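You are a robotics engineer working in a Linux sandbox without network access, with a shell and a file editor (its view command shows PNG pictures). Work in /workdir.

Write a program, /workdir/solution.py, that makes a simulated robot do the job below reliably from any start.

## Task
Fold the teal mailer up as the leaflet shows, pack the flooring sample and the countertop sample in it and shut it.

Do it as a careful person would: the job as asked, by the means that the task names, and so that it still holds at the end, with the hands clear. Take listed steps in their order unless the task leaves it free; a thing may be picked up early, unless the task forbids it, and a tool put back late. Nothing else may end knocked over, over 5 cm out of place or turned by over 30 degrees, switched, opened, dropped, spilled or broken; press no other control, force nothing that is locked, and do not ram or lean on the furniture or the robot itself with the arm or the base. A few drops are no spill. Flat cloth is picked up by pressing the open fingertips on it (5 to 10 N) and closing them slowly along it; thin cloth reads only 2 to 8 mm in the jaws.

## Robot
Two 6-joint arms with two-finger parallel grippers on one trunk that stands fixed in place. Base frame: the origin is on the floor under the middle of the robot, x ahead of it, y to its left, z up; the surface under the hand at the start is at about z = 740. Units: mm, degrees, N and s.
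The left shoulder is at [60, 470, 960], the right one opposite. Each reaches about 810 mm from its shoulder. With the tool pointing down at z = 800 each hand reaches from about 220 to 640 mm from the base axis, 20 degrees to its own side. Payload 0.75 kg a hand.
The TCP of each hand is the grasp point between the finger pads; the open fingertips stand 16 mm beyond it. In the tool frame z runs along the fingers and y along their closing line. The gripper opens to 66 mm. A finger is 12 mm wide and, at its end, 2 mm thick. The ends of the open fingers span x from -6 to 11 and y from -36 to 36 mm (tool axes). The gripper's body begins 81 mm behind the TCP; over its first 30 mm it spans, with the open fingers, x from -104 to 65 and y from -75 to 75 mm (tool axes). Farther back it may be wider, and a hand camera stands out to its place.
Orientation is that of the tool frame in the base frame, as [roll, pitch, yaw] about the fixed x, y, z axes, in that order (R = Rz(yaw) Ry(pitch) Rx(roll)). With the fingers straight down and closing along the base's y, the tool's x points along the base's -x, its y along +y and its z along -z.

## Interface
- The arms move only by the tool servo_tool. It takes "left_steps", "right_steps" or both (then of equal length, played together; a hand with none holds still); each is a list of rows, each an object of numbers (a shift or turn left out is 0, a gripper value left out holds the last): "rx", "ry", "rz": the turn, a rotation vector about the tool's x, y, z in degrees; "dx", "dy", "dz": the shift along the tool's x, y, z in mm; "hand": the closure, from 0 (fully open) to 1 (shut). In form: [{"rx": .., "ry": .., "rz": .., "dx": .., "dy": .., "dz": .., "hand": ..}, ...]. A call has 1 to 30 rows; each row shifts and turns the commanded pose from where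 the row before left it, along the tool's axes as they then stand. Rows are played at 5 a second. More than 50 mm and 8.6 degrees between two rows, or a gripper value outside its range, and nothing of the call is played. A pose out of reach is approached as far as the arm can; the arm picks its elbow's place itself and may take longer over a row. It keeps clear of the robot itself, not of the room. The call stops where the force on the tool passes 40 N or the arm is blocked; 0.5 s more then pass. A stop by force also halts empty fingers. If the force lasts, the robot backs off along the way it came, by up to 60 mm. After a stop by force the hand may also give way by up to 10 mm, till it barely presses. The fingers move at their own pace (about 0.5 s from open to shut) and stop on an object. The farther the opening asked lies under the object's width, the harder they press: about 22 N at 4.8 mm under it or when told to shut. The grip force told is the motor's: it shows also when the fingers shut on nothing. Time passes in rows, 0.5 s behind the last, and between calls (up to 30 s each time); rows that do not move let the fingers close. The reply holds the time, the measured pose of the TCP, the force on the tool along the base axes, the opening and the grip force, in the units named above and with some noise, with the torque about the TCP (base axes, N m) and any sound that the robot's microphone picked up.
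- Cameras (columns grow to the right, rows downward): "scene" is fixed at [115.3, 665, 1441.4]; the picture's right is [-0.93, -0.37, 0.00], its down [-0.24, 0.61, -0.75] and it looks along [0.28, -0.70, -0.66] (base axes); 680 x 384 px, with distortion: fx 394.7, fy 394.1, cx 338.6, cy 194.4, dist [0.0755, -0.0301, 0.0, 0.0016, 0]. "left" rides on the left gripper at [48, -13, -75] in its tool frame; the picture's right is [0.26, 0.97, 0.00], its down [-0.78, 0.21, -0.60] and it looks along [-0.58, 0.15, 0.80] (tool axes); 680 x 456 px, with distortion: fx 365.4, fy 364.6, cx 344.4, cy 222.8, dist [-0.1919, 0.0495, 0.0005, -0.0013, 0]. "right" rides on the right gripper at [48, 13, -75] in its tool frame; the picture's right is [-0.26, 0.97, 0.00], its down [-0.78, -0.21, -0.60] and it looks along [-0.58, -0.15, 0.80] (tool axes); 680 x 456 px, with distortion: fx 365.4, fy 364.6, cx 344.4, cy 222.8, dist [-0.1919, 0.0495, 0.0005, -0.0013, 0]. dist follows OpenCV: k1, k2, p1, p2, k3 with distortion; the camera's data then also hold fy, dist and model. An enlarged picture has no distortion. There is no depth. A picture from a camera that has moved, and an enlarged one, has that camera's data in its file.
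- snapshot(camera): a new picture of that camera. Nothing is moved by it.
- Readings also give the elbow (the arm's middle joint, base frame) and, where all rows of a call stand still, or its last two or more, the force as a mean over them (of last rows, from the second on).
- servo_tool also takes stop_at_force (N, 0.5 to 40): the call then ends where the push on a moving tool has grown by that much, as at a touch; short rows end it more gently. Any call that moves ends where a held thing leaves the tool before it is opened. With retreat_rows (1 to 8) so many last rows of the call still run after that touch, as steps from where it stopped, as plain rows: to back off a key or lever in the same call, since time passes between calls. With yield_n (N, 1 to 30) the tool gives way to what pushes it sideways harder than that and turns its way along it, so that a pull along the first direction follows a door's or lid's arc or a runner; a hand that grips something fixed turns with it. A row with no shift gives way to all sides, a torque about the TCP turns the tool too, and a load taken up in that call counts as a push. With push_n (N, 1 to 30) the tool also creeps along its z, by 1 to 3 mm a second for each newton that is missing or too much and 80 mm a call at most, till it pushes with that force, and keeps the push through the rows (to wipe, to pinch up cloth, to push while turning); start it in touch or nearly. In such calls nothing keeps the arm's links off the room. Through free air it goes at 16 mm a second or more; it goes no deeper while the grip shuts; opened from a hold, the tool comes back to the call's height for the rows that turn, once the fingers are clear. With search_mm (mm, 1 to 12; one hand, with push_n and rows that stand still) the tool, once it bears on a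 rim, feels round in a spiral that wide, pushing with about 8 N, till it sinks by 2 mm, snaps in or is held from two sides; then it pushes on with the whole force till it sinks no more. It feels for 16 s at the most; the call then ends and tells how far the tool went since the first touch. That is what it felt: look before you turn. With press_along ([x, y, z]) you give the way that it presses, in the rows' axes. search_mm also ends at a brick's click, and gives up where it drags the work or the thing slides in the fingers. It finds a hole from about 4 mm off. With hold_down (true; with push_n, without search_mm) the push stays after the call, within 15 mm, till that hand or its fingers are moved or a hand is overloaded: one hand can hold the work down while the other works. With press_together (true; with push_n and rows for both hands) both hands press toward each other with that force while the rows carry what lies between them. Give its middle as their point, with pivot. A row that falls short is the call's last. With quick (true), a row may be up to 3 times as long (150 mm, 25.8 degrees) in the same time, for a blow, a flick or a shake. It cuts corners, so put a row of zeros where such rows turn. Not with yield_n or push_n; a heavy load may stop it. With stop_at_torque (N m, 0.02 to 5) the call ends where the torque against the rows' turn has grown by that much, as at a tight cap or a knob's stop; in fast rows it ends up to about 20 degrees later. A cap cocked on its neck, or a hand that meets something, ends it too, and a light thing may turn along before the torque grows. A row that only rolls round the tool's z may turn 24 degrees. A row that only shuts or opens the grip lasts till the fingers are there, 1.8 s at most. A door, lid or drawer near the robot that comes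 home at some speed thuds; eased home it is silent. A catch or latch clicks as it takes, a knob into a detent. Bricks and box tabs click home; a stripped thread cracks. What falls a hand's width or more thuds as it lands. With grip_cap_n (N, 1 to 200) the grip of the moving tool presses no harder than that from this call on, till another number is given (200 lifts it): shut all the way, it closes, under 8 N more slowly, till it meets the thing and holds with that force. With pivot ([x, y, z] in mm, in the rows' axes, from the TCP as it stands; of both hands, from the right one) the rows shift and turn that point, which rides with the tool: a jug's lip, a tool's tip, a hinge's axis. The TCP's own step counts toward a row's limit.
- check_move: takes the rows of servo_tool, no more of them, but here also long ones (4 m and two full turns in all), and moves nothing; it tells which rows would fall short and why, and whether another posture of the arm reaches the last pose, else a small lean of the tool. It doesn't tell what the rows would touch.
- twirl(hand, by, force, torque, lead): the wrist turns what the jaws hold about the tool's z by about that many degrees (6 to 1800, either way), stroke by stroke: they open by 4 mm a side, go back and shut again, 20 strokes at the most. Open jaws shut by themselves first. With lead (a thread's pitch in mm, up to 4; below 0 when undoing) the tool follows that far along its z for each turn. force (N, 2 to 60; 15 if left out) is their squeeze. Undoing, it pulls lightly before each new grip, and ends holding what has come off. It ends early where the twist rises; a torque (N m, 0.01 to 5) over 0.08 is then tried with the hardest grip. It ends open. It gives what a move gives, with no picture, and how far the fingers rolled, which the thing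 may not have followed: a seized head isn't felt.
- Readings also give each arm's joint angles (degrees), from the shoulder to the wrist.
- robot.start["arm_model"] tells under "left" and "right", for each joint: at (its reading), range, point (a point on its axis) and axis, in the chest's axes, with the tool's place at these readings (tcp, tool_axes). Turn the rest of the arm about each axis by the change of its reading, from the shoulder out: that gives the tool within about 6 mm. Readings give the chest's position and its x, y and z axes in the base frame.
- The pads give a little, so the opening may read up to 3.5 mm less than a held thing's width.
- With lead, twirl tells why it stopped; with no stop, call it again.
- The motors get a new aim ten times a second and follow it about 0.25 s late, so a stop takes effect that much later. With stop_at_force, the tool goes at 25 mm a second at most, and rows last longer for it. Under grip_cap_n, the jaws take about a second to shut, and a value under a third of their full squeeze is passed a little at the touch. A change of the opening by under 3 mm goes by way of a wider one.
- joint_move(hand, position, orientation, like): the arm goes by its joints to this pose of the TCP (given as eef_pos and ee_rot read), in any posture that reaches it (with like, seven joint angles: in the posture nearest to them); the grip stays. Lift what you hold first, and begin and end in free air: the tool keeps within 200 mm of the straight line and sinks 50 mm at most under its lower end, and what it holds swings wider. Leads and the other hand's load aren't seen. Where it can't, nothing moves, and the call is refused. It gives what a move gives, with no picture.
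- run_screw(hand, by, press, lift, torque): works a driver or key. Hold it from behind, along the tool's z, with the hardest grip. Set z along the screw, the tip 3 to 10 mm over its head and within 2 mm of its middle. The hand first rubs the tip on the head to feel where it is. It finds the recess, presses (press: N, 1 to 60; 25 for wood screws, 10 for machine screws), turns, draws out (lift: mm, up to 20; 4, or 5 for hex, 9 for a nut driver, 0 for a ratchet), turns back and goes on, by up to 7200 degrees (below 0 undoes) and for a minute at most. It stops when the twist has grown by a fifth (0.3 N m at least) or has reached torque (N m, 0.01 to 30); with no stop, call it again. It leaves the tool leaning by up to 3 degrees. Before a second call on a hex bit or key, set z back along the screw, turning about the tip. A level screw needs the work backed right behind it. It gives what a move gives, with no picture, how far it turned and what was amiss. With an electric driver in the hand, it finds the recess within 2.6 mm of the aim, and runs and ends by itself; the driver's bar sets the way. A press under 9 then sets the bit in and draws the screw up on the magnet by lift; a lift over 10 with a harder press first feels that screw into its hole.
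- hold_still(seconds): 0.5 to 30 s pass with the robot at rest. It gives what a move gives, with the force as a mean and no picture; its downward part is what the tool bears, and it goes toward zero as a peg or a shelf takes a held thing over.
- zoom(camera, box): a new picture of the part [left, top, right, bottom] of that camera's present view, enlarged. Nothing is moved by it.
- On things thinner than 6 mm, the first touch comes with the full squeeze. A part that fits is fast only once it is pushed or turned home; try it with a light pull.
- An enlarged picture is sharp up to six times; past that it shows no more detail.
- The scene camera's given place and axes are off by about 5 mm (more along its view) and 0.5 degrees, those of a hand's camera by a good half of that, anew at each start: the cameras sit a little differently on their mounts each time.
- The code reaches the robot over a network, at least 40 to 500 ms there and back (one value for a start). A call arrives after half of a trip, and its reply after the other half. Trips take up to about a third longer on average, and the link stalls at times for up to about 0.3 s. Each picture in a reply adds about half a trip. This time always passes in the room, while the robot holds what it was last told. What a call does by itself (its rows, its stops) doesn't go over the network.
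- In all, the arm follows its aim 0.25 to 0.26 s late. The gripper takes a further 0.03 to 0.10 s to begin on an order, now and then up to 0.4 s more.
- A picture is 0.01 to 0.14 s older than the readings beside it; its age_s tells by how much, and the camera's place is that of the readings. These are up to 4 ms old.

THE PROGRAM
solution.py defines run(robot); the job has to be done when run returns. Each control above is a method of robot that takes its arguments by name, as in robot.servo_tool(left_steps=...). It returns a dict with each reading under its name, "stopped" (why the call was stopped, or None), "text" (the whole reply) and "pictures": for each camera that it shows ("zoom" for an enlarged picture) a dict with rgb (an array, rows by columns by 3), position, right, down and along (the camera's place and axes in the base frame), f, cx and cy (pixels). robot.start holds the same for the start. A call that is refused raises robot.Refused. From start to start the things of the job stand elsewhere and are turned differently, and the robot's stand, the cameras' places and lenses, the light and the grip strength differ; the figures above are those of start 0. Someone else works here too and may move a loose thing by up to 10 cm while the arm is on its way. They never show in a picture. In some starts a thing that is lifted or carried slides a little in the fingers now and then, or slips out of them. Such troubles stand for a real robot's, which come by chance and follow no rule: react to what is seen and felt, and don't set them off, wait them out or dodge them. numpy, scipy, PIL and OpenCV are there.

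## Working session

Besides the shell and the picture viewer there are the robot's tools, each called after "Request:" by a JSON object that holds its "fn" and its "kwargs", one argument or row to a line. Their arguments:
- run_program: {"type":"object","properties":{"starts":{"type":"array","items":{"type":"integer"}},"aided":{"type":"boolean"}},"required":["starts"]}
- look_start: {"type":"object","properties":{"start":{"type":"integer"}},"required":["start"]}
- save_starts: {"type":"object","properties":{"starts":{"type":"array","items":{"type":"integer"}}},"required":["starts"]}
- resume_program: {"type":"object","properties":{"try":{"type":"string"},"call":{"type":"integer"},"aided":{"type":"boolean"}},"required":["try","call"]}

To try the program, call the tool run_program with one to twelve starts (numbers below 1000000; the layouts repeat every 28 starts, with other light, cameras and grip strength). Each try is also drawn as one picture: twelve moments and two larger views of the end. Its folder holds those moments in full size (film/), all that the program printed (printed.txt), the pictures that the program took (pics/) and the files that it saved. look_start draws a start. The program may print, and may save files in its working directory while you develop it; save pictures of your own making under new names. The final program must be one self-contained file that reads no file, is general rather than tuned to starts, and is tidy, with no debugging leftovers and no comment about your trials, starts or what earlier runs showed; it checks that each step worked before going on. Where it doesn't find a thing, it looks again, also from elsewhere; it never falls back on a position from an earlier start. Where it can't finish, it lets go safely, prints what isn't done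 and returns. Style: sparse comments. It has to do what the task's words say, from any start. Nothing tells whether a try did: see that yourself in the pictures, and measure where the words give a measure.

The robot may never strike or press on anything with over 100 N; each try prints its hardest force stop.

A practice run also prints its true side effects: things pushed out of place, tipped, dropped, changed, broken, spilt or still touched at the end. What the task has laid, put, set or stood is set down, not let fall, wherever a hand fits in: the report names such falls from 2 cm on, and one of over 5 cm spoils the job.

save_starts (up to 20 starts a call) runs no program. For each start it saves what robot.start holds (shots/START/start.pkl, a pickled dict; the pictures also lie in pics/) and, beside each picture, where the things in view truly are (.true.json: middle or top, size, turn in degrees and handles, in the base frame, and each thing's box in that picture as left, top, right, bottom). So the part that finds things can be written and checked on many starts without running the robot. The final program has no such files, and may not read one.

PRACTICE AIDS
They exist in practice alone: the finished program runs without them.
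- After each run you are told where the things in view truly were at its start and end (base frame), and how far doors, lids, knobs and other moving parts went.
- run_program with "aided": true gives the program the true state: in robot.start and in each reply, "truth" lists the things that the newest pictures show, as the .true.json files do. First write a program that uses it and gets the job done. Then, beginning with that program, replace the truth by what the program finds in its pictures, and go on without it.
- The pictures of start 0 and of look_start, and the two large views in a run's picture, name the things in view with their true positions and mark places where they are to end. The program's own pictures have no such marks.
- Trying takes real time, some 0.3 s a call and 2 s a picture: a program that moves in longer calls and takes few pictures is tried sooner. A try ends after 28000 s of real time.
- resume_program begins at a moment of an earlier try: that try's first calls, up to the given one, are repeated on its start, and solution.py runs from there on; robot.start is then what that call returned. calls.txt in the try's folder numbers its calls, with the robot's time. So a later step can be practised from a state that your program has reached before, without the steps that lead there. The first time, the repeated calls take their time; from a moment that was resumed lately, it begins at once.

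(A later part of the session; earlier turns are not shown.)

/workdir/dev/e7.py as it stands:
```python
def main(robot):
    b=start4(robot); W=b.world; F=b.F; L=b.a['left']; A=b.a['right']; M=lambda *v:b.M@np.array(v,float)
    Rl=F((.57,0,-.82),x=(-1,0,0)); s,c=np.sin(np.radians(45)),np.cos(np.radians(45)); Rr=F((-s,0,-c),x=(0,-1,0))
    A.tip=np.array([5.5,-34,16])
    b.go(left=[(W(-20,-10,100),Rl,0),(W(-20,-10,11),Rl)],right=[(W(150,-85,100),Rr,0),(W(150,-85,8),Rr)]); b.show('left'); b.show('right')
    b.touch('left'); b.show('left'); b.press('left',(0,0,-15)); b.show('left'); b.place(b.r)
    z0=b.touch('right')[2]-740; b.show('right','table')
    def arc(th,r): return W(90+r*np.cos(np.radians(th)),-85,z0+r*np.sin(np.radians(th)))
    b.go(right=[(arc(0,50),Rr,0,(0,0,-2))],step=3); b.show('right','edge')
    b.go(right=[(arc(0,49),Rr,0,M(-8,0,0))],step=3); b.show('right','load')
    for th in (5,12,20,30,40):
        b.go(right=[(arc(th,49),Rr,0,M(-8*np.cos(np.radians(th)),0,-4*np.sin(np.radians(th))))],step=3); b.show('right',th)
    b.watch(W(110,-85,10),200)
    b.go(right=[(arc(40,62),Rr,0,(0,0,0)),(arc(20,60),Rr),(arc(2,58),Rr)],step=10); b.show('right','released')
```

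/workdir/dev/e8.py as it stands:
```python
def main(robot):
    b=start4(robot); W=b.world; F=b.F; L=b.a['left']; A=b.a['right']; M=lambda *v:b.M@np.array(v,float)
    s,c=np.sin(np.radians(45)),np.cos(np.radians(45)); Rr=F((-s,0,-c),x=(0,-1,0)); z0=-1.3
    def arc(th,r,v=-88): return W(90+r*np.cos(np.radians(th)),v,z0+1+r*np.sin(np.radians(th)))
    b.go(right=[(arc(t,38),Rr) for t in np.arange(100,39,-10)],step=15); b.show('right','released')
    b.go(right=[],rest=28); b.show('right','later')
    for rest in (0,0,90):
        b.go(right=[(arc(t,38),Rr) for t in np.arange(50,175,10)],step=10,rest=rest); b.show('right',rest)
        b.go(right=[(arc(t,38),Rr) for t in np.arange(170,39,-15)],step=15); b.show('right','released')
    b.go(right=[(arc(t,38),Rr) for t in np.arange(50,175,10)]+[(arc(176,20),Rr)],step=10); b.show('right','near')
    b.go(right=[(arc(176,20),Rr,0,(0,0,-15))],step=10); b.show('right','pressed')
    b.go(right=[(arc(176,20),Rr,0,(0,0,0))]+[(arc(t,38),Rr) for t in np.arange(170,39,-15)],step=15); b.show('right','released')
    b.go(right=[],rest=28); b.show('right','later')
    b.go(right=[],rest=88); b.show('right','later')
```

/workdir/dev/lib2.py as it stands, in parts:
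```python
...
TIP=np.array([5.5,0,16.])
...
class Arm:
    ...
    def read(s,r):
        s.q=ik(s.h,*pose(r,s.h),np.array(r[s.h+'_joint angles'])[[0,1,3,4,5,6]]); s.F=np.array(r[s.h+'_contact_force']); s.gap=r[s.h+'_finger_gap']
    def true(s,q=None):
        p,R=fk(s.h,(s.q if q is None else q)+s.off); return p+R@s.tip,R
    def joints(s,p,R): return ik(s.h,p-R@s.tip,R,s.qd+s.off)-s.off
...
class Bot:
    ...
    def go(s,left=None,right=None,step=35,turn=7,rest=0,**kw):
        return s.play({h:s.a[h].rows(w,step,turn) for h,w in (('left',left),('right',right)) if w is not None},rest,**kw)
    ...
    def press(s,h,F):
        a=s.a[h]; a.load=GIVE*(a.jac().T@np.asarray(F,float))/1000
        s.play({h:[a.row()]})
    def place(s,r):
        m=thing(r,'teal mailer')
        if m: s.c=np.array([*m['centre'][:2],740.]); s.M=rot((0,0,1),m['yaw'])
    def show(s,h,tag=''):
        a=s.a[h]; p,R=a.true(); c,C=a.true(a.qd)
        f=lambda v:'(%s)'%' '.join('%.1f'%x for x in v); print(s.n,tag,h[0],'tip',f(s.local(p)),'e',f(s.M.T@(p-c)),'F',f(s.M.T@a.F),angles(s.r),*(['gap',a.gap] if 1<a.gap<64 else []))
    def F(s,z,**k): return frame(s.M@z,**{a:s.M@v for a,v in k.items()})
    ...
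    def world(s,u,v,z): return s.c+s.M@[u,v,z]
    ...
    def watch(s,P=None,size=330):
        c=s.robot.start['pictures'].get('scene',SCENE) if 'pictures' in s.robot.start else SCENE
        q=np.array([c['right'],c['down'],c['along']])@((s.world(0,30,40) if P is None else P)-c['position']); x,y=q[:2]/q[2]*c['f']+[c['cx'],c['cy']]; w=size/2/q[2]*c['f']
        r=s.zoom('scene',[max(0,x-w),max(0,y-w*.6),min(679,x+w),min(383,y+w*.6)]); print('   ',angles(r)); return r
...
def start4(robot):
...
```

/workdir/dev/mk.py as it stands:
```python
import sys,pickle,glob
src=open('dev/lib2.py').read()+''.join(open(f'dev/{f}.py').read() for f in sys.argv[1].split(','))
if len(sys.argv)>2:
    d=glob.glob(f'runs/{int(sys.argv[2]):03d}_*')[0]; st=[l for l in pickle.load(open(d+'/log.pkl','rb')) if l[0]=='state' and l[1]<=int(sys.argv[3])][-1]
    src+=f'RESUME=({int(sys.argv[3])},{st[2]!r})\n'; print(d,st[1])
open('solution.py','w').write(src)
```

Request:
{"fn": "resume_program", "kwargs": {
  "try": "runs/013_start4",
  "call": 46,
  "aided": true
}}

```text
start 4: the program ran to its end; ended at 155 s after 18 calls; force stops 0; side effects: mailer is still touched; picture: runs/014_start4/film.png
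truly, at the start (base frame, mm): teal mailer middle [339.0, 38.0, 741.0], turned -89.0 degrees; flooring sample middle [428.0, -337.0, 748.0], turned 99.0 degrees; teal mailer inside top [343.0, 38.0, 743.0], turned -89.0 degrees; countertop sample middle [332.0, 350.0, 748.0], turned 54.0 degrees; teal mailer left back ear middle [425.0, 155.0, 741.0], turned to 0.0 degrees (shut 90.0, open 0.0); teal mailer left wall top middle [337.0, 200.0, 741.0], turned to 0.0 degrees (shut 90.0, open 0.0); teal mailer left inner wall middle [336.0, 235.0, 741.0], turned to 0.0 degrees (shut 90.0, open 0.0); teal mailer left outer wall middle [337.0, 164.0, 741.0], turned to -0.0 degrees (shut 90.0, open 0.0); teal mailer left lid wing middle [514.0, 147.0, 741.0], turned to 0.0 degrees (shut 90.0, open 0.0); teal mailer right wall top middle [341.0, -124.0, 741.0], turned to 0.0 degrees (shut 90.0, open 0.0); teal mailer back wall middle [428.0, 40.0, 741.0], turned to -0.0 degrees (shut 90.0, open 0.0); teal mailer right outer wall middle [341.0, -88.0, 741.0], turned to -0.0 degrees (shut 90.0, open 0.0); teal mailer right inner wall middle [342.0, -159.0, 741.0], turned to 0.0 degrees (shut 90.0, open 0.0); teal mailer left front ear middle [250.0, 152.0, 741.0], turned to -0.0 degrees (shut 90.0, open 0.0); teal mailer lid middle [515.0, 41.0, 741.0], turned to -0.0 degrees (shut 90.0, open 0.0); teal mailer right front ear middle [253.0, -78.0, 741.0], turned to -0.0 degrees (shut 90.0, open 0.0)
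truly, at the end (base frame, mm): teal mailer middle [342.0, 31.0, 741.0], turned -89.0 degrees; flooring sample middle [428.0, -337.0, 748.0], turned 99.0 degrees; teal mailer inside top [346.0, 31.0, 743.0], turned -89.0 degrees; countertop sample middle [332.0, 350.0, 748.0], turned 54.0 degrees; teal mailer right front ear middle [257.0, -55.0, 766.0], turned to 103.4 degrees (shut 90.0, open 0.0); teal mailer front wall middle [254.0, 29.0, 741.0], turned to 0.0 degrees (shut 90.0, open 0.0); teal mailer back wall middle [432.0, 33.0, 742.0], turned to -0.0 degrees (shut 90.0, open 0.0); teal mailer left outer wall middle [340.0, 157.0, 742.0], turned to 0.1 degrees (shut 90.0, open 0.0); teal mailer right outer wall middle [345.0, -95.0, 742.0], turned to 0.0 degrees (shut 90.0, open 0.0); teal mailer right wall top middle [346.0, -131.0, 742.0], turned to -0.0 degrees (shut 90.0, open 0.0); teal mailer left front ear middle [252.0, 144.0, 742.0], turned to 0.0 degrees (shut 90.0, open 0.0); teal mailer left back ear middle [427.0, 148.0, 741.0], turned to 0.0 degrees (shut 90.0, open 0.0); teal mailer right inner wall middle [347.0, -166.0, 742.0], turned to -0.0 degrees (shut 90.0, open 0.0); teal mailer left wall top middle [339.0, 192.0, 742.0], turned to -0.0 degrees (shut 90.0, open 0.0); teal mailer right back ear middle [433.0, -82.0, 742.0], turned to 0.0 degrees (shut 90.0, open 0.0); teal mailer left inner wall middle [338.0, 228.0, 742.0], turned to -0.0 degrees (shut 90.0, open 0.0)
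truly, parts that move: teal mailer left back ear turns from 90 (shut) to 0 (open) degrees: 0 at the start, 0 to 0 on the way, 0 at the end; teal mailer left wall top turns from 90 (shut) to 0 (open) degrees: 0 at the start, 0 to 0 on the way, -0 at the end; teal mailer left inner wall turns from 90 (shut) to 0 (open) degrees: 0 at the start, 0 to 0 on the way, -0 at the end; teal mailer left outer wall turns from 90 (shut) to 0 (open) degrees: -0 at the start, -0 to 0.1 on the way, 0.1 at the end; teal mailer left lid wing turns from 90 (shut) to 0 (open) degrees: 0 at the start, 0 to 0 on the way, 0 at the end; teal mailer right wall top turns from 90 (shut) to 0 (open) degrees: 0 at the start, 0 to 0 on the way, -0 at the end; teal mailer back wall turns from 90 (shut) to 0 (open) degrees: -0 at the start, -0 to -0 on the way, -0 at the end; teal mailer right outer wall turns from 90 (shut) to 0 (open) degrees: -0 at the start, -0 to -0 on the way, 0 at the end
47 released r tip (117.1 -85.6 24.9) e (-2.0 2.4 0.7) F (-2.0 1.3 3.5) M342,31,741/-89/0 rfe=89
48 later r tip (119.2 -86.7 22.9) e (0.1 1.3 -1.2) F (0.7 -0.9 1.7) M342,31,741/-89/0 rfe=89
49 0 r tip (50.2 -86.2 8.7) e (-2.4 1.8 2.4) F (6.9 -2.1 4.6) M342,31,741/-89/0 rfe=169
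50 released r tip (113.1 -85.6 28.2) e (-1.3 2.4 -0.6) F (-3.1 0.8 1.5) M342,31,741/-89/0 rfe=93
51 0 r tip (50.2 -85.9 7.8) e (-2.3 2.1 1.5) F (5.4 -1.5 4.8) M342,31,741/-89/0 rfe=171
52 released r tip (112.7 -85.2 29.2) e (-1.7 2.8 0.4) F (-2.5 0.5 3.4) M342,31,741/-89/0 rfe=96
56 90 r tip (48.4 -85.7 7.2) e (-4.2 2.3 0.9) F (1.2 -0.6 2.7) M342,31,741/-89/0 rfe=172
57 released r tip (113.4 -86.1 29.0) e (-1.1 1.9 0.2) F (-2.0 1.8 2.3) M342,31,741/-89/0 rfe=103
58 near r tip (66.2 -85.4 4.7) e (-3.8 2.6 3.6) F (-7.0 3.9 -3.8) M342,31,741/-89/0 rfe=172
59 pressed r tip (68.0 -85.7 3.7) e (-2.1 2.3 2.6) F (-8.8 4.6 3.3) M342,31,741/-89/0 rfe=172
60 released r tip (112.8 -86.0 28.5) e (-1.6 2.0 -0.3) F (-1.6 2.4 2.3) M342,31,741/-89/0 rfe=104
61 later r tip (113.7 -86.8 27.5) e (-0.7 1.2 -1.3) F (-1.2 -0.4 2.7) M342,31,741/-89/0 rfe=104
64 later r tip (115.3 -87.6 25.6) e (0.8 0.4 -3.2) F (-0.1 -0.4 1.1) M342,31,741/-89/0 rfe=103
real 108
```

```bash
cd /workdir
cat dev/ov.py; python3 -c "
from PIL import Image
print(Image.open('dev/ov0.png').size)"
```

```text
import json,numpy as np,glob
from PIL import Image, ImageDraw
for s in range(28):
    th={}
    for c in ['scene','left','right']:
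        for t in json.load(open(f'shots/{s}/pics/000_{c}.true.json'))['things']: th.setdefault(t['name'],t)
    m=[t for n,t in th.items() if n.endswith('mailer')][0]
    ins=[t for n,t in th.items() if n.endswith('inside')]
    print(s,m['name'],m['centre'],m['size'],m['yaw'],ins[0]['size'] if ins else None,'|',[(n,t['centre'],t['size'],t['yaw']) for n,t in th.items() if 'mailer' not in n])
for k in range(2):
    W=Image.new('RGB',(680*3,384*5))
    for i in range(14):
        s=k*14+i
        im=Image.open(f'shots/{s}/pics/000_scene.png').convert('RGB'); ImageDraw.Draw(im).text((5,5),str(s),fill='red',font_size=30)
        W.paste(im,(680*(i%3),384*(i//3)))
    W.save(f'dev/ov{k}.png')
(2040, 1920)
```

View /workdir/dev/ov0.png

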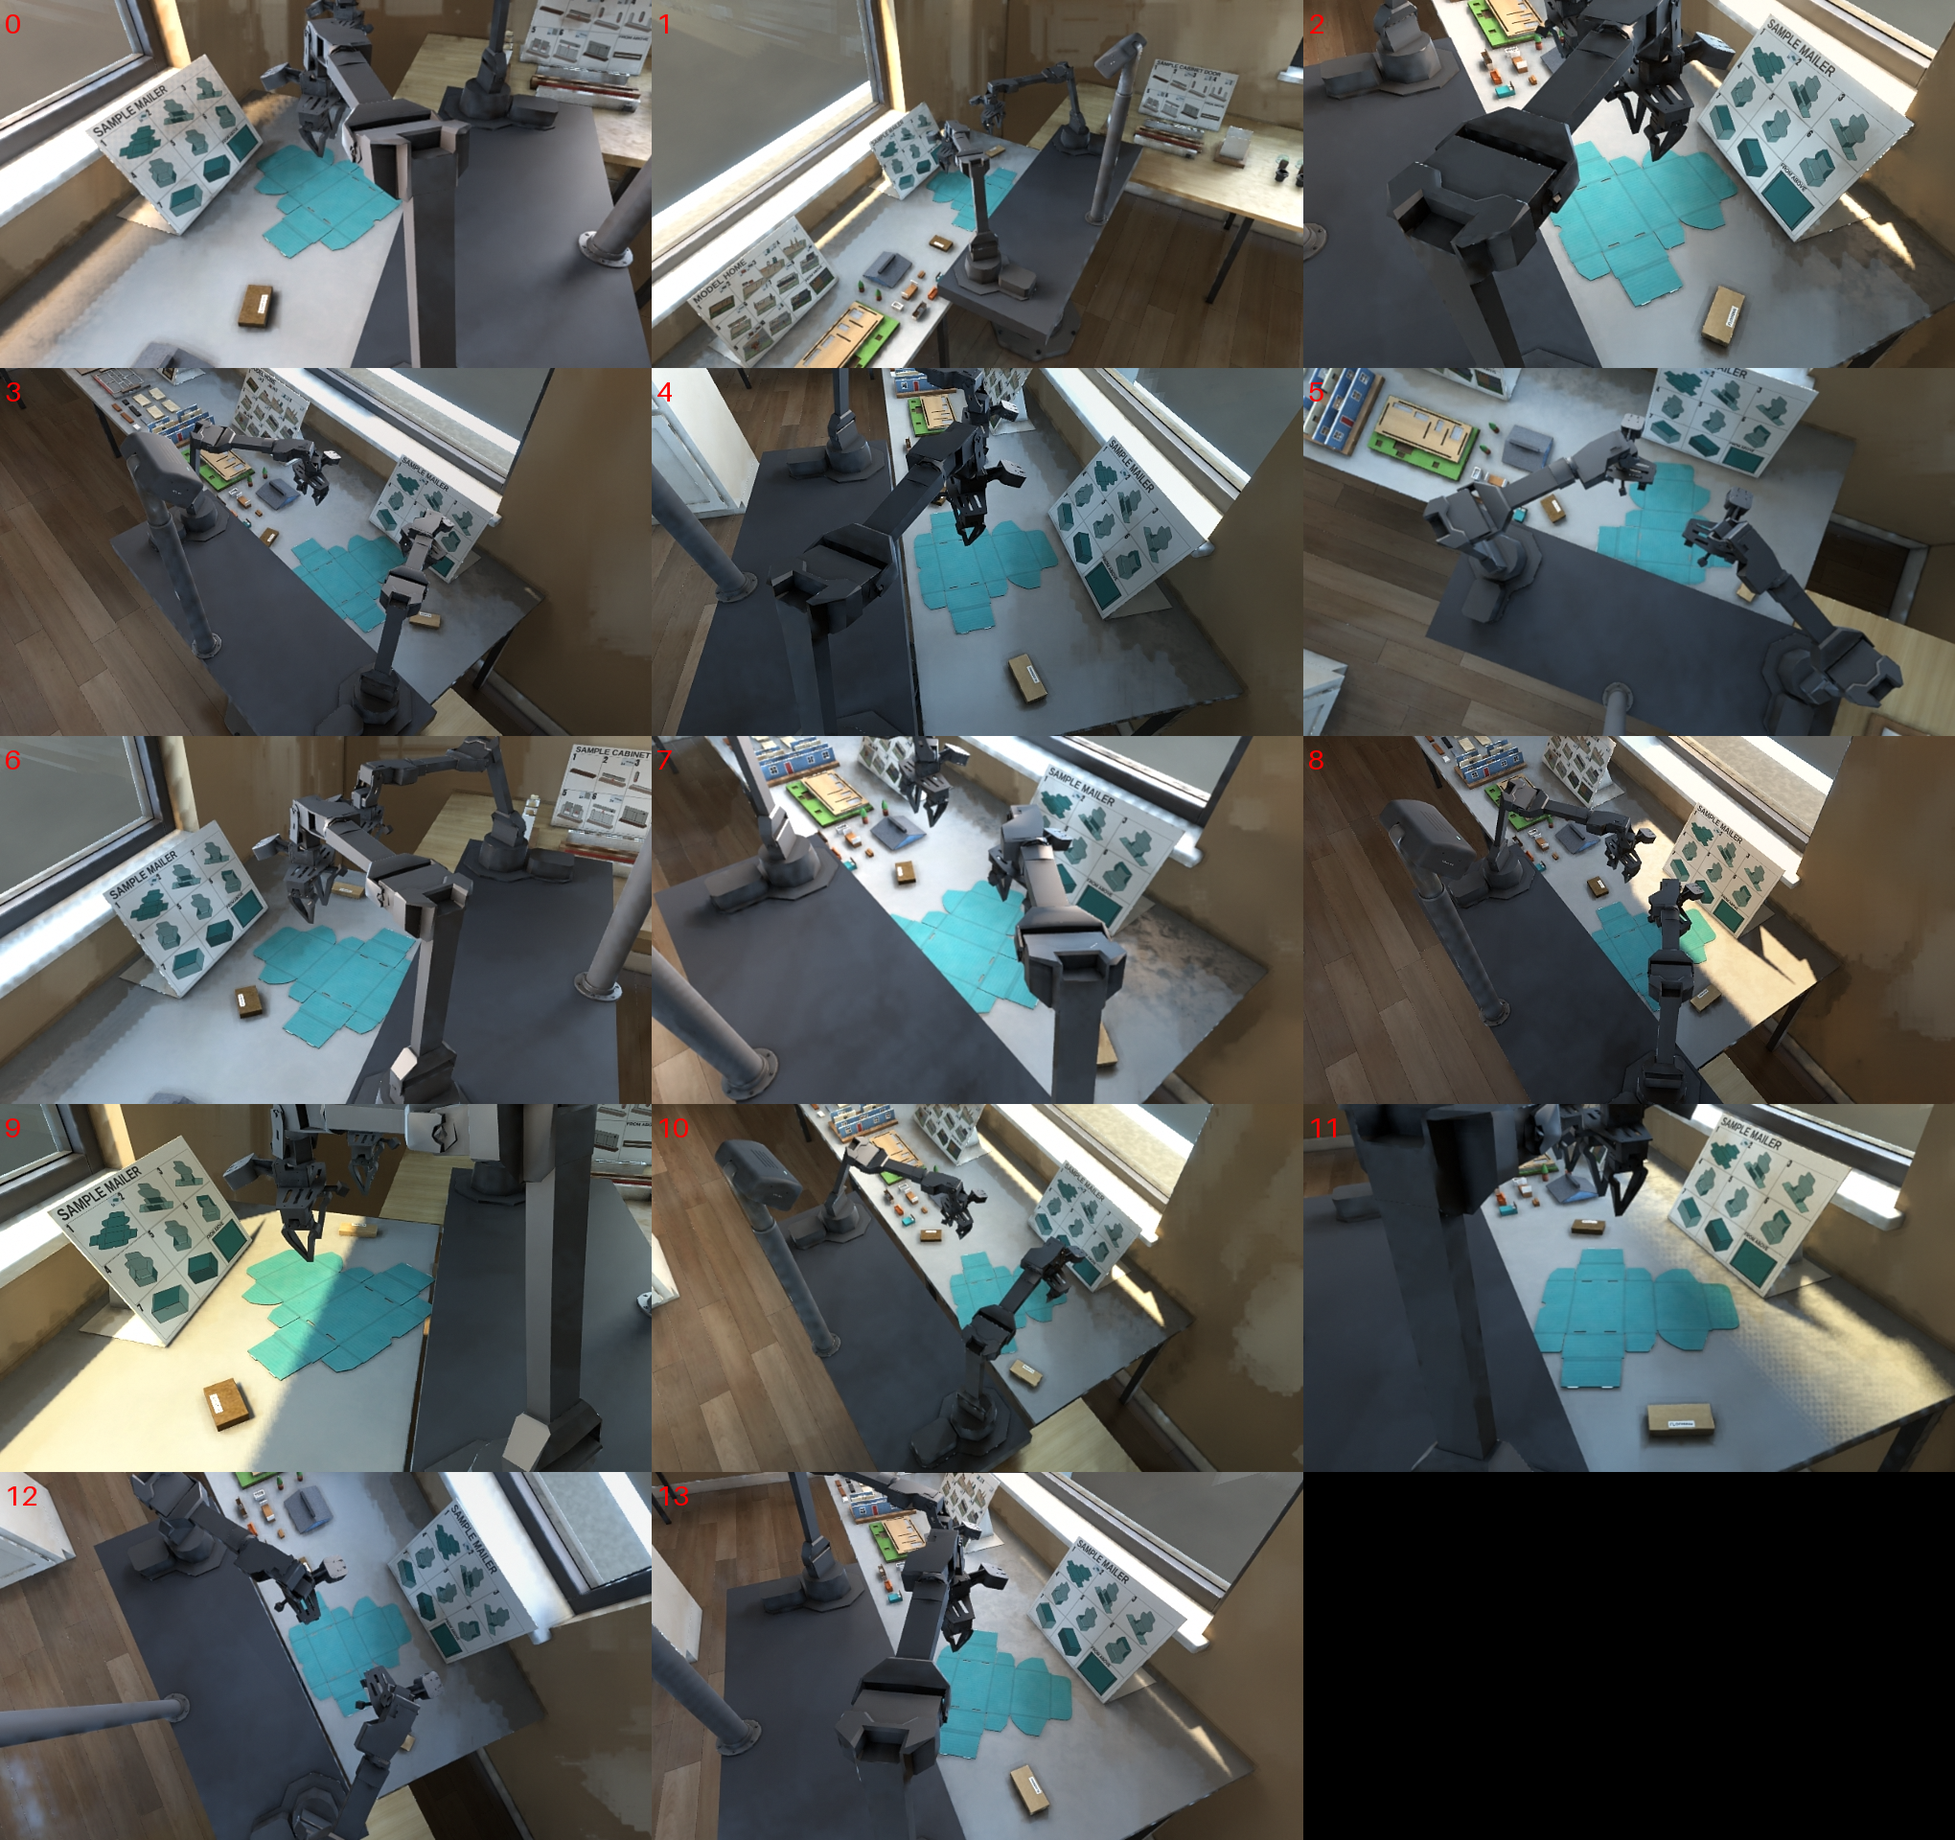

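```bash
cd /workdir
cat > dev/p1.py <<'E'
HAND={1:'right',-1:'left'}
def cs(a): return np.cos(np.radians(a)),np.sin(np.radians(a))
def land(b,h,force=8):
    a=b.a[h]
    for k in range(8):
        p,R=a.true(); p0=a.true(a.qd)[0]
        b.go(**{h:[((p0[0],p0[1],p[2]-(1 if k==0 else 0)),a.true(a.qd)[1],None,(0,0,-force))]})
        if k and abs(a.true()[0][2]-p[2])<.6: break
    return a.true()[0]
def hold(b,s,u,v,lean=30,force=14):
    h=HAND[s]; a=b.a[h]; c,n=cs(lean); R=b.F((-s*n,0,-c),x=(s,0,0)); a.tip=TIP.copy()
    b.go(**{h:[(b.world(u,v,90),R,0,(0,0,0)),(b.world(u,v,7),R)]}); land(b,h,force); b.show(h,'hold')
def lift(b,h,z=90,out=(0,0,0)):
    a=b.a[h]; p,R=a.true(a.qd); b.go(**{h:[((p[0],p[1],p[2]+3),R,None,(0,0,0)),(np.array((p[0],p[1],740+z))+b.M@out,R)]})
def pry(b,h,H,n,length,R,top=32):
    a=b.a[h]; n=b.M@np.array(n,float); H=b.world(*H,0); up=np.array([0,0,1.])
    a.tip=np.array([5.5,34*np.sign(R[:,1]@n),16])
    b.go(**{h:[(H+n*(length+10)+up*60,R,0,(0,0,0)),(H+n*(length+10)+up*5,R)]}); H[2]=land(b,h,5)[2]; b.show(h,'table')
    b.go(**{h:[(H+n*(length+2),R,0,-2*up-3*n),(H+n*(length-2),R,0,-2*up-8*n)]},step=4); b.show(h,'edge')
    r=(a.true()[0]-H)@n
    b.go(**{h:[(H+r*(n*c+up*s),R,0,-8*c*n-4*s*up) for c,s in map(cs,np.arange(2,top+1,5))]},step=6); b.show(h,'pried')
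    b.go(**{h:[(H+(r+10)*(n*c+up*s),R,0,(0,0,0)) for c,s in map(cs,(top,top/2,2))]},step=12); b.show(h,'let')
    return lambda th,r: H+r*(n*cs(th)[0]+up*cs(th)[1])+up
def ear(b,s):
    h=HAND[s]; c,n=cs(40); R=b.F((-s*n,0,-c),x=(0,-1,0))
    arc=pry(b,h,(s*90,88),(s,0,0),50,R)
    b.go(**{h:[(arc(2,42),R)]+[(arc(t,38),R) for t in range(10,176,11)]},step=10,rest=10); b.show(h,'flat')
    b.go(**{h:[(arc(t,38),R) for t in range(160,59,-20)]+[(arc(50,60),R),(arc(60,100),R)]},step=20); b.show(h,'done')
E
cat > dev/e9.py <<'E'
def main(robot):
    b=start4(robot); W=b.world; F=b.F
    b.go(right=[(W(200,50,200),b.a['right'].true()[1])])
    hold(b,-1,-30,20); b.place(b.r); ear(b,1); lift(b,'left',120,(-150,0,0))
    hold(b,1,30,10); b.place(b.r); ear(b,-1)
    b.watch()
E
python3 dev/mk.py p1,e9
```

```text
(no output)
```

Request:
{"fn": "run_program", "kwargs": {
  "starts": [4],
  "aided": true
}}

```text
start 4: the program ran to its end; ended at 56 s after 26 calls; force stops 0; side effects: mailer is still touched; picture: runs/015_start4/film.png
truly, at the start (base frame, mm): teal mailer middle [339.0, 38.0, 741.0], turned -89.0 degrees; flooring sample middle [428.0, -337.0, 748.0], turned 99.0 degrees; teal mailer inside top [343.0, 38.0, 743.0], turned -89.0 degrees; countertop sample middle [332.0, 350.0, 748.0], turned 54.0 degrees; teal mailer left back ear middle [425.0, 155.0, 741.0], turned to 0.0 degrees (shut 90.0, open 0.0); teal mailer left wall top middle [337.0, 200.0, 741.0], turned to 0.0 degrees (shut 90.0, open 0.0); teal mailer left inner wall middle [336.0, 235.0, 741.0], turned to 0.0 degrees (shut 90.0, open 0.0); teal mailer left outer wall middle [337.0, 164.0, 741.0], turned to -0.0 degrees (shut 90.0, open 0.0); teal mailer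 left lid wing middle [514.0, 147.0, 741.0], turned to 0.0 degrees (shut 90.0, open 0.0); teal mailer right wall top middle [341.0, -124.0, 741.0], turned to 0.0 degrees (shut 90.0, open 0.0); teal mailer back wall middle [428.0, 40.0, 741.0], turned to -0.0 degrees (shut 90.0, open 0.0); teal mailer right outer wall middle [341.0, -88.0, 741.0], turned to -0.0 degrees (shut 90.0, open 0.0); teal mailer right inner wall middle [342.0, -159.0, 741.0], turned to 0.0 degrees (shut 90.0, open 0.0); teal mailer left front ear middle [250.0, 152.0, 741.0], turned to -0.0 degrees (shut 90.0, open 0.0); teal mailer lid middle [515.0, 41.0, 741.0], turned to -0.0 degrees (shut 90.0, open 0.0); teal mailer right front ear middle [253.0, -78.0, 741.0], turned to -0.0 degrees (shut 90.0, open 0.0)
truly, at the end (base frame, mm): teal mailer middle [341.0, 46.0, 741.0], turned -88.0 degrees; flooring sample middle [428.0, -337.0, 748.0], turned 99.0 degrees; teal mailer inside top [345.0, 46.0, 743.0], turned -88.0 degrees; countertop sample middle [332.0, 350.0, 748.0], turned 54.0 degrees; teal mailer right outer wall middle [345.0, -80.0, 742.0], turned to 0.3 degrees (shut 90.0, open 0.0); teal mailer back wall middle [430.0, 49.0, 741.0], turned to 0.0 degrees (shut 90.0, open 0.0); teal mailer left back ear middle [425.0, 146.0, 766.0], turned to 73.8 degrees (shut 90.0, open 0.0); teal mailer front wall middle [252.0, 43.0, 742.0], turned to 0.2 degrees (shut 90.0, open 0.0); teal mailer right back ear middle [433.0, -66.0, 742.0], turned to 0.1 degrees (shut 90.0, open 0.0); teal mailer right front ear middle [257.0, -72.0, 742.0], turned to 0.0 degrees (shut 90.0, open 0.0); teal mailer right wall top middle [347.0, -116.0, 742.0], turned to -0.0 degrees (shut 90.0, open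 0.0); teal mailer left lid wing middle [513.0, 158.0, 742.0], turned to 0.2 degrees (shut 90.0, open 0.0); teal mailer left outer wall middle [336.0, 172.0, 742.0], turned to 0.1 degrees (shut 90.0, open 0.0); teal mailer left wall top middle [335.0, 208.0, 742.0], turned to -0.0 degrees (shut 90.0, open 0.0); teal mailer right inner wall middle [348.0, -151.0, 742.0], turned to -0.0 degrees (shut 90.0, open 0.0); teal mailer left inner wall middle [334.0, 243.0, 742.0], turned to -0.0 degrees (shut 90.0, open 0.0)
truly, parts that move: teal mailer left back ear turns from 90 (shut) to 0 (open) degrees: 0 at the start, 0 to 169.3 on the way, 73.8 at the end; teal mailer left wall top turns from 90 (shut) to 0 (open) degrees: 0 at the start, 0 to 0 on the way, -0 at the end; teal mailer left inner wall turns from 90 (shut) to 0 (open) degrees: 0 at the start, 0 to 0 on the way, -0 at the end; teal mailer left outer wall turns from 90 (shut) to 0 (open) degrees: -0 at the start, -0 to 0.3 on the way, 0.1 at the end; teal mailer left lid wing turns from 90 (shut) to 0 (open) degrees: 0 at the start, 0 to 0.2 on the way, 0.2 at the end; teal mailer right wall top turns from 90 (shut) to 0 (open) degrees: 0 at the start, 0 to 0 on the way, -0 at the end; teal mailer back wall turns from 90 (shut) to 0 (open) degrees: -0 at the start, -0 to -0 on the way, 0 at the end; teal mailer right outer wall turns from 90 (shut) to 0 (open) degrees: -0 at the start, -0 to 0.3 on the way, 0.3 at the end
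4 hold l tip (-28.9 22.3 4.6) e (1.1 2.3 -0.2) F (-8.0 -5.7 18.0) M339,38,741/-89/0 
7 table r tip (150.1 91.8 6.1) e (0.1 3.8 0.0) F (0.0 0.4 -0.9) M339,38,741/-89/0 
8 edge r tip (130.6 85.9 8.3) e (-7.4 -2.1 2.2) F (6.4 -7.2 3.3) M339,38,741/-89/0 
9 pried r tip (118.5 86.1 28.0) e (-5.9 -1.9 0.4) F (1.2 -0.6 -5.6) M339,38,741/-89/0 
10 let r tip (139.8 89.2 8.7) e (-0.8 1.2 0.8) F (-1.4 1.2 2.9) M339,38,741/-89/0 
11 flat r tip (49.6 90.0 11.7) e (-2.5 2.0 1.3) F (5.7 -6.3 3.7) M339,37,741/-89/0 
12 done r tip (140.1 87.9 92.5) e (0.1 -0.1 -1.2) F (-5.6 7.7 -3.5) M339,37,741/-89/0 
17 hold r tip (29.1 8.9 1.0) e (-0.9 -1.1 -0.1) F (5.6 -5.1 9.3) M340,40,741/-89/0 
20 table l tip (-150.4 90.7 0.4) e (-0.4 2.7 -0.2) F (-7.3 -9.8 12.4) M341,41,741/-89/0 
21 edge l tip (-139.9 94.9 0.8) e (-1.9 6.9 0.3) F (-14.2 -6.2 5.4) M342,41,741/-90/0 
22 pried l tip (-126.4 87.6 29.0) e (6.0 -0.4 2.1) F (-0.3 -1.3 -4.2) M342,41,741/-90/0 lbe=1
23 let l tip (-149.8 89.5 2.5) e (0.1 1.5 0.0) F (1.1 1.7 3.0) M342,41,741/-90/0 lbe=1
24 flat l tip (-41.2 88.8 11.3) e (10.9 0.8 6.6) F (2.0 -2.3 4.2) M341,45,741/-89/0 lbe=169
25 done l tip (-139.9 89.3 87.6) e (0.1 1.3 -0.4) F (3.8 6.1 -3.1) M341,46,741/-88/0 lbe=74
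    M341,46,741/-88/0 lbe=74
real 84
```

```bash
cd /workdir && python3 - <<'E'
s=open('dev/p1.py').read()
a=s.index('def land'); b=s.index('def hold')
s=s[:a]+'''def land(b,h,force=8,step=2.5):
    a=b.a[h]; p,R=a.true(a.qd)
    for k in range(1,10):
        z=a.true()[0][2]; b.go(**{h:[(p-[0,0,k*step],R)]})
        if k>1 and z-a.true()[0][2]<.45*step: break
    p=a.true()[0]; a.qd=a.joints(p,R); b.press(h,(0,0,-force))
    return a.true()[0]
'''+s[b:]
s=s.replace("-2*up-3*n),(H+n*(length-2),R,0,-2*up-8*n)","-3*up-4*n),(H+n*(length-2),R,0,-3*up-11*n)").replace("-8*c*n-4*s*up) for c,s in map(cs,np.arange(2,top+1,5))","-11*c*n-5*s*up) for c,s in map(cs,[1,2,4,6,9,*np.arange(12,top+1,5)])").replace("force=14","force=20").replace("land(b,h,5)","land(b,h,3)").replace("up*5,R","up*7,R").replace("(u,v,7)","(u,v,10)")
open('dev/p1.py','w').write(s)
E
cat > dev/e9.py <<'E'
def main(robot):
    b=start4(robot); W=b.world; F=b.F
    b.go(right=[(W(200,50,200),b.a['right'].true()[1])])
    hold(b,-1,-30,40); b.place(b.r); ear(b,1); lift(b,'left',120,(-150,0,0))
    hold(b,1,30,40); b.place(b.r); ear(b,-1)
    b.watch()
E
sed -i 's/step=10,rest=10); b.show(h,.flat.)/step=10,rest=(10 if s>0 else 70)); b.show(h,"flat")/' dev/p1.py
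python3 dev/mk.py p1,e9
```

```text
(no output)
```

Request:
{"fn": "run_program", "kwargs": {
  "starts": [4],
  "aided": true
}}

```text
start 4: the program ran to its end; ended at 83 s after 41 calls; force stops 0; side effects: mailer is still touched; mailer back is still touched; picture: runs/016_start4/film.png
truly, at the start (base frame, mm): teal mailer middle [339.0, 38.0, 741.0], turned -89.0 degrees; flooring sample middle [428.0, -337.0, 748.0], turned 99.0 degrees; teal mailer inside top [343.0, 38.0, 743.0], turned -89.0 degrees; countertop sample middle [332.0, 350.0, 748.0], turned 54.0 degrees; teal mailer left back ear middle [425.0, 155.0, 741.0], turned to 0.0 degrees (shut 90.0, open 0.0); teal mailer left wall top middle [337.0, 200.0, 741.0], turned to 0.0 degrees (shut 90.0, open 0.0); teal mailer left inner wall middle [336.0, 235.0, 741.0], turned to 0.0 degrees (shut 90.0, open 0.0); teal mailer left outer wall middle [337.0, 164.0, 741.0], turned to -0.0 degrees (shut 90.0, open 0.0); teal mailer left lid wing middle [514.0, 147.0, 741.0], turned to 0.0 degrees (shut 90.0, open 0.0); teal mailer right wall top middle [341.0, -124.0, 741.0], turned to 0.0 degrees (shut 90.0, open 0.0); teal mailer back wall middle [428.0, 40.0, 741.0], turned to -0.0 degrees (shut 90.0, open 0.0); teal mailer right outer wall middle [341.0, -88.0, 741.0], turned to -0.0 degrees (shut 90.0, open 0.0); teal mailer right inner wall middle [342.0, -159.0, 741.0], turned to 0.0 degrees (shut 90.0, open 0.0); teal mailer left front ear middle [250.0, 152.0, 741.0], turned to -0.0 degrees (shut 90.0, open 0.0); teal mailer lid middle [515.0, 41.0, 741.0], turned to -0.0 degrees (shut 90.0, open 0.0); teal mailer right front ear middle [253.0, -78.0, 741.0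], turned to -0.0 degrees (shut 90.0, open 0.0)
truly, at the end (base frame, mm): teal mailer middle [345.0, 37.0, 741.0], turned -90.0 degrees; flooring sample middle [428.0, -337.0, 748.0], turned 99.0 degrees; teal mailer inside top [349.0, 37.0, 743.0], turned -90.0 degrees; countertop sample middle [332.0, 350.0, 748.0], turned 54.0 degrees; teal mailer back wall middle [434.0, 38.0, 741.0], turned to 0.0 degrees (shut 90.0, open 0.0); teal mailer right back ear middle [433.0, -77.0, 742.0], turned to 0.1 degrees (shut 90.0, open 0.0); teal mailer right outer wall middle [345.0, -89.0, 742.0], turned to 0.0 degrees (shut 90.0, open 0.0); teal mailer left back ear middle [432.0, 121.0, 766.0], turned to 103.7 degrees (shut 90.0, open 0.0); teal mailer front wall middle [256.0, 37.0, 742.0], turned to 0.1 degrees (shut 90.0, open 0.0); teal mailer right wall top middle [345.0, -125.0, 742.0], turned to -0.0 degrees (shut 90.0, open 0.0); teal mailer lid middle [521.0, 38.0, 742.0], turned to 0.0 degrees (shut 90.0, open 0.0); teal mailer left outer wall middle [345.0, 163.0, 742.0], turned to 0.2 degrees (shut 90.0, open 0.0); teal mailer left lid wing middle [521.0, 144.0, 742.0], turned to 0.1 degrees (shut 90.0, open 0.0); teal mailer left wall top middle [345.0, 199.0, 742.0], turned to -0.0 degrees (shut 90.0, open 0.0); teal mailer right front ear middle [257.0, -78.0, 742.0], turned to 0.0 degrees (shut 90.0, open 0.0); teal mailer right lid wing middle [522.0, -68.0, 742.0], turned to 0.1 degrees (shut 90.0, open 0.0)
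truly, parts that move: teal mailer left back ear turns from 90 (shut) to 0 (open) degrees: 0 at the start, 0 to 172 on the way, 103.7 at the end; teal mailer left wall top turns from 90 (shut) to 0 (open) degrees: 0 at the start, 0 to 0 on the way, -0 at the end; teal mailer left inner wall turns from 90 (shut) to 0 (open) degrees: 0 at the start, 0 to 0 on the way, -0 at the end; teal mailer left outer wall turns from 90 (shut) to 0 (open) degrees: -0 at the start, -0 to 0.2 on the way, 0.2 at the end; teal mailer left lid wing turns from 90 (shut) to 0 (open) degrees: 0 at the start, 0 to 0.1 on the way, 0.1 at the end; teal mailer right wall top turns from 90 (shut) to 0 (open) degrees: 0 at the start, 0 to 0 on the way, -0 at the end; teal mailer back wall turns from 90 (shut) to 0 (open) degrees: -0 at the start, -0 to -0 on the way, 0 at the end; teal mailer right outer wall turns from 90 (shut) to 0 (open) degrees: -0 at the start, -0 to 0.1 on the way, 0 at the end
6 hold l tip (-25.5 44.2 4.3) e (0.9 0.8 -1.1) F (-11.2 -9.0 23.7) M340,36,741/-89/0 
14 table r tip (147.6 93.7 -3.1) e (-0.4 1.9 0.1) F (7.0 -11.6 9.0) M340,36,741/-89/0 
15 edge r tip (140.6 92.8 -2.9) e (2.6 4.8 0.1) F (16.3 -7.3 5.0) M341,36,741/-89/0 
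16 pried r tip (125.1 85.4 25.7) e (-7.8 -2.6 1.9) F (1.0 -1.6 -5.4) M341,36,741/-89/0 
17 let r tip (149.9 90.2 -0.5) e (-0.7 2.2 0.5) F (-1.5 0.7 2.8) M341,36,741/-89/0 
18 flat r tip (48.6 91.5 4.3) e (-3.6 3.5 3.1) F (2.7 -2.6 2.1) M341,36,741/-89/0 
19 done r tip (139.8 88.9 84.1) e (-0.2 0.9 -0.4) F (-5.9 7.9 -3.7) M341,36,741/-89/0 
27 hold r tip (25.5 41.4 0.3) e (-0.2 0.4 -1.1) F (11.7 -9.4 21.0) M342,36,741/-89/0 
33 table l tip (-148.1 94.9 0.5) e (1.0 1.9 -0.0) F (-6.3 -11.7 11.5) M342,36,741/-89/0 
34 edge l tip (-141.9 94.3 0.6) e (-3.9 6.3 0.1) F (-15.8 -6.0 7.5) M342,37,741/-89/0 
35 pried l tip (-125.5 88.3 30.2) e (8.5 0.3 2.2) F (-0.6 -1.4 -4.2) M342,37,741/-89/0 lbe=1
36 let l tip (-151.4 90.8 2.3) e (0.5 2.8 -0.3) F (1.6 1.6 3.5) M342,37,741/-89/0 lbe=1
39 flat l tip (-47.8 94.1 8.5) e (4.3 6.1 3.7) F (-5.9 -3.5 9.0) M345,37,741/-90/0 lbe=172
40 done l tip (-139.3 89.5 88.3) e (0.7 1.5 0.2) F (4.1 6.8 -4.1) M345,37,741/-90/0 lbe=104
    M345,37,741/-90/0 lbe=104
real 101
```

```bash
cd /workdir
cat > dev/e10.py <<'E'
def main(robot):
    b=start4(robot); W=b.world; F=b.F; b.place(robot.start); h='right'; a=b.a[h]; a.tip=np.array([5.5,-34,16]); M=lambda *v:b.M@np.array(v,float)
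    for t in (15,40):
        c,n=cs(t); R=F((-n,0,-c),x=(0,-1,0))
        b.go(right=[(W(150,88,40),R,0,(0,0,0)),(W(150,88,4),R)]); z=land(b,h,1)[2]-740; b.show(h,'table')
        for u in (147,144,141,138,135,132,129):
            b.go(right=[(W(u,88,z),R,0,(0,0,-1))]); b.show(h,u)
        for dz in (1,2,4,7):
            b.go(right=[(W(129,88,z+dz),R)]); b.show(h,dz)
        b.go(right=[(W(155,88,z+12),R)]); b.place(b.r)
E
python3 dev/mk.py p1,e10 16 6
```

```text
runs/016_start4 6
```

Request:
{"fn": "resume_program", "kwargs": {
  "try": "runs/016_start4",
  "call": 6,
  "aided": true
}}

```text
start 4: the program ran to its end; ended at 46 s after 36 calls; force stops 0; side effects: mailer is still touched; mailer back is still touched; picture: runs/017_start4/film.png
truly, at the start (base frame, mm): teal mailer middle [339.0, 38.0, 741.0], turned -89.0 degrees; flooring sample middle [428.0, -337.0, 748.0], turned 99.0 degrees; teal mailer inside top [343.0, 38.0, 743.0], turned -89.0 degrees; countertop sample middle [332.0, 350.0, 748.0], turned 54.0 degrees; teal mailer left back ear middle [425.0, 155.0, 741.0], turned to 0.0 degrees (shut 90.0, open 0.0); teal mailer left wall top middle [337.0, 200.0, 741.0], turned to 0.0 degrees (shut 90.0, open 0.0); teal mailer left inner wall middle [336.0, 235.0, 741.0], turned to 0.0 degrees (shut 90.0, open 0.0); teal mailer left outer wall middle [337.0, 164.0, 741.0], turned to -0.0 degrees (shut 90.0, open 0.0); teal mailer left lid wing middle [514.0, 147.0, 741.0], turned to 0.0 degrees (shut 90.0, open 0.0); teal mailer right wall top middle [341.0, -124.0, 741.0], turned to 0.0 degrees (shut 90.0, open 0.0); teal mailer back wall middle [428.0, 40.0, 741.0], turned to -0.0 degrees (shut 90.0, open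 0.0); teal mailer right outer wall middle [341.0, -88.0, 741.0], turned to -0.0 degrees (shut 90.0, open 0.0); teal mailer right inner wall middle [342.0, -159.0, 741.0], turned to 0.0 degrees (shut 90.0, open 0.0); teal mailer left front ear middle [250.0, 152.0, 741.0], turned to -0.0 degrees (shut 90.0, open 0.0); teal mailer lid middle [515.0, 41.0, 741.0], turned to -0.0 degrees (shut 90.0, open 0.0); teal mailer right front ear middle [253.0, -78.0, 741.0], turned to -0.0 degrees (shut 90.0, open 0.0)
truly, at the end (base frame, mm): teal mailer middle [345.0, 36.0, 741.0], turned -86.0 degrees; flooring sample middle [428.0, -337.0, 748.0], turned 99.0 degrees; teal mailer inside top [349.0, 36.0, 743.0], turned -86.0 degrees; countertop sample middle [332.0, 350.0, 748.0], turned 54.0 degrees; teal mailer right back ear middle [441.0, -72.0, 742.0], turned to 1.0 degrees (shut 90.0, open 0.0); teal mailer back wall middle [434.0, 43.0, 741.0], turned to 0.0 degrees (shut 90.0, open 0.0); teal mailer left back ear middle [424.0, 157.0, 742.0], turned to 0.0 degrees (shut 90.0, open 0.0); teal mailer right outer wall middle [354.0, -89.0, 742.0], turned to 0.2 degrees (shut 90.0, open 0.0); teal mailer right wall top middle [357.0, -125.0, 742.0], turned to -0.0 degrees (shut 90.0, open 0.0); teal mailer right lid wing middle [529.0, -57.0, 742.0], turned to -0.0 degrees (shut 90.0, open 0.0); teal mailer left outer wall middle [336.0, 162.0, 741.0], turned to 0.0 degrees (shut 90.0, open 0.0); teal mailer right inner wall middle [359.0, -160.0, 742.0], turned to -0.0 degrees (shut 90.0, open 0.0); teal mailer front wall middle [257.0, 30.0, 742.0], turned to 0.0 degrees (shut 90.0, open 0.0); teal mailer lid middle [521.0, 49.0, 742.0], turned to 0.0 degrees (shut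 90.0, open 0.0); teal mailer left wall top middle [333.0, 198.0, 742.0], turned to -0.0 degrees (shut 90.0, open 0.0); teal mailer left lid wing middle [514.0, 155.0, 742.0], turned to 0.0 degrees (shut 90.0, open 0.0)
truly, parts that move: teal mailer left back ear turns from 90 (shut) to 0 (open) degrees: 0 at the start, 0 to 0 on the way, 0 at the end; teal mailer left wall top turns from 90 (shut) to 0 (open) degrees: 0 at the start, 0 to 0 on the way, -0 at the end; teal mailer left inner wall turns from 90 (shut) to 0 (open) degrees: 0 at the start, 0 to 0 on the way, -0 at the end; teal mailer left outer wall turns from 90 (shut) to 0 (open) degrees: -0 at the start, -0 to -0 on the way, 0 at the end; teal mailer left lid wing turns from 90 (shut) to 0 (open) degrees: 0 at the start, 0 to 0 on the way, 0 at the end; teal mailer right wall top turns from 90 (shut) to 0 (open) degrees: 0 at the start, 0 to 0 on the way, -0 at the end; teal mailer back wall turns from 90 (shut) to 0 (open) degrees: -0 at the start, -0 to -0 on the way, 0 at the end; teal mailer right outer wall turns from 90 (shut) to 0 (open) degrees: -0 at the start, -0 to 0.2 on the way, 0.2 at the end
12 table r tip (149.4 88.5 -4.0) e (0.0 0.1 -0.1) F (5.6 -6.6 9.2) M340,36,741/-89/0 
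13 147 r tip (145.4 89.1 -3.8) e (-1.6 1.1 0.2) F (7.4 -8.2 2.9) M340,36,741/-89/0 
14 144 r tip (144.2 89.5 -4.0) e (0.2 1.5 -0.0) F (8.6 -8.7 4.2) M340,36,741/-89/0 
15 141 r tip (144.0 89.6 -4.0) e (3.0 1.6 -0.0) F (9.8 -7.4 6.5) M340,36,741/-89/0 
16 138 r tip (143.2 91.0 -3.9) e (5.2 3.0 0.1) F (14.8 -11.0 6.0) M341,36,741/-89/0 
17 135 r tip (142.8 92.6 -3.9) e (7.8 4.6 0.0) F (16.6 -10.6 7.3) M341,36,741/-88/0 
18 132 r tip (142.2 93.5 -4.0) e (10.2 5.5 -0.1) F (19.7 -12.9 10.0) M342,36,741/-88/0 
19 129 r tip (141.5 94.7 -4.0) e (12.5 6.7 0.0) F (20.7 -12.2 9.2) M342,36,741/-88/0 
20 1 r tip (141.4 95.9 -3.7) e (12.4 7.9 -0.7) F (15.1 -7.1 1.2) M343,36,741/-88/0 
21 2 r tip (141.2 96.2 -3.4) e (12.2 8.2 -1.4) F (7.6 3.7 -4.7) M343,36,741/-87/0 
22 4 r tip (141.2 96.3 -3.1) e (12.2 8.3 -3.1) F (9.8 0.5 -5.0) M343,36,741/-87/0 rbe=1
23 7 r tip (141.2 96.5 -1.6) e (12.2 8.5 -4.6) F (6.1 3.3 -6.3) M343,36,741/-87/0 rbe=2
30 table r tip (147.5 95.7 -3.2) e (-0.8 3.3 0.1) F (5.3 -9.1 4.2) M343,36,741/-87/0 rbe=1
31 147 r tip (147.2 92.6 -3.0) e (0.2 4.6 0.2) F (-2.6 9.5 -3.5) M343,36,741/-87/0 rbe=1
32 144 r tip (143.1 91.9 -1.0) e (-0.9 3.9 2.2) F (5.3 -7.6 4.0) M343,36,741/-87/0 rbe=1
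33 141 r tip (142.9 91.6 -3.0) e (1.9 3.6 0.2) F (7.4 -6.5 5.2) M343,36,741/-87/0 
34 138 r tip (142.2 93.4 -3.3) e (4.2 5.4 -0.2) F (12.9 -9.1 7.4) M343,36,741/-87/0 
35 135 r tip (141.7 95.2 -3.2) e (6.7 7.2 -0.0) F (13.0 -9.0 8.3) M344,36,741/-87/0 
36 132 r tip (140.8 96.8 -3.3) e (8.8 8.8 -0.1) F (14.3 -8.0 8.2) M344,36,741/-87/0 
37 129 r tip (140.0 98.7 -3.5) e (11.0 10.7 -0.4) F (17.0 -9.5 8.6) M345,36,741/-86/0 
38 1 r tip (140.0 99.4 -2.9) e (11.0 11.4 -0.8) F (8.5 3.0 0.7) M345,36,741/-86/0 
39 2 r tip (140.1 98.8 -3.1) e (11.1 10.8 -1.9) F (6.2 5.8 -3.7) M345,36,741/-86/0 
40 4 r tip (140.0 98.7 -3.0) e (11.0 10.7 -3.8) F (3.8 10.7 -6.2) M345,36,741/-86/0 
41 7 r tip (139.8 96.0 -2.0) e (10.8 8.0 -5.8) F (5.1 7.6 -6.9) M345,36,741/-86/0 rbe=1
real 66
```

```bash
cd /workdir && cat > dev/e10.py <<'E'
def main(robot):
    b=start4(robot); W=b.world; F=b.F; h='right'; a=b.a[h]; M=lambda *v:b.M@np.array(v,float)
    R=a.true(a.qd)[1]; n=M(1,0,0); up=np.array([0,0,1.]); H=W(90,88,-3.1); r=50.6
    for t in (1,2,4,6,9,12):
        c,s=cs(t); b.go(right=[(H+r*(n*c+up*s),R,0,-11*c*n-5*s*up)]); b.show(h,t); print(np.round(a.slack,2),np.round(100*(a.qc-a.q)),np.round(100*a.load))
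E
python3 dev/mk.py p1,e10 16 15
```

```text
runs/016_start4 15
```

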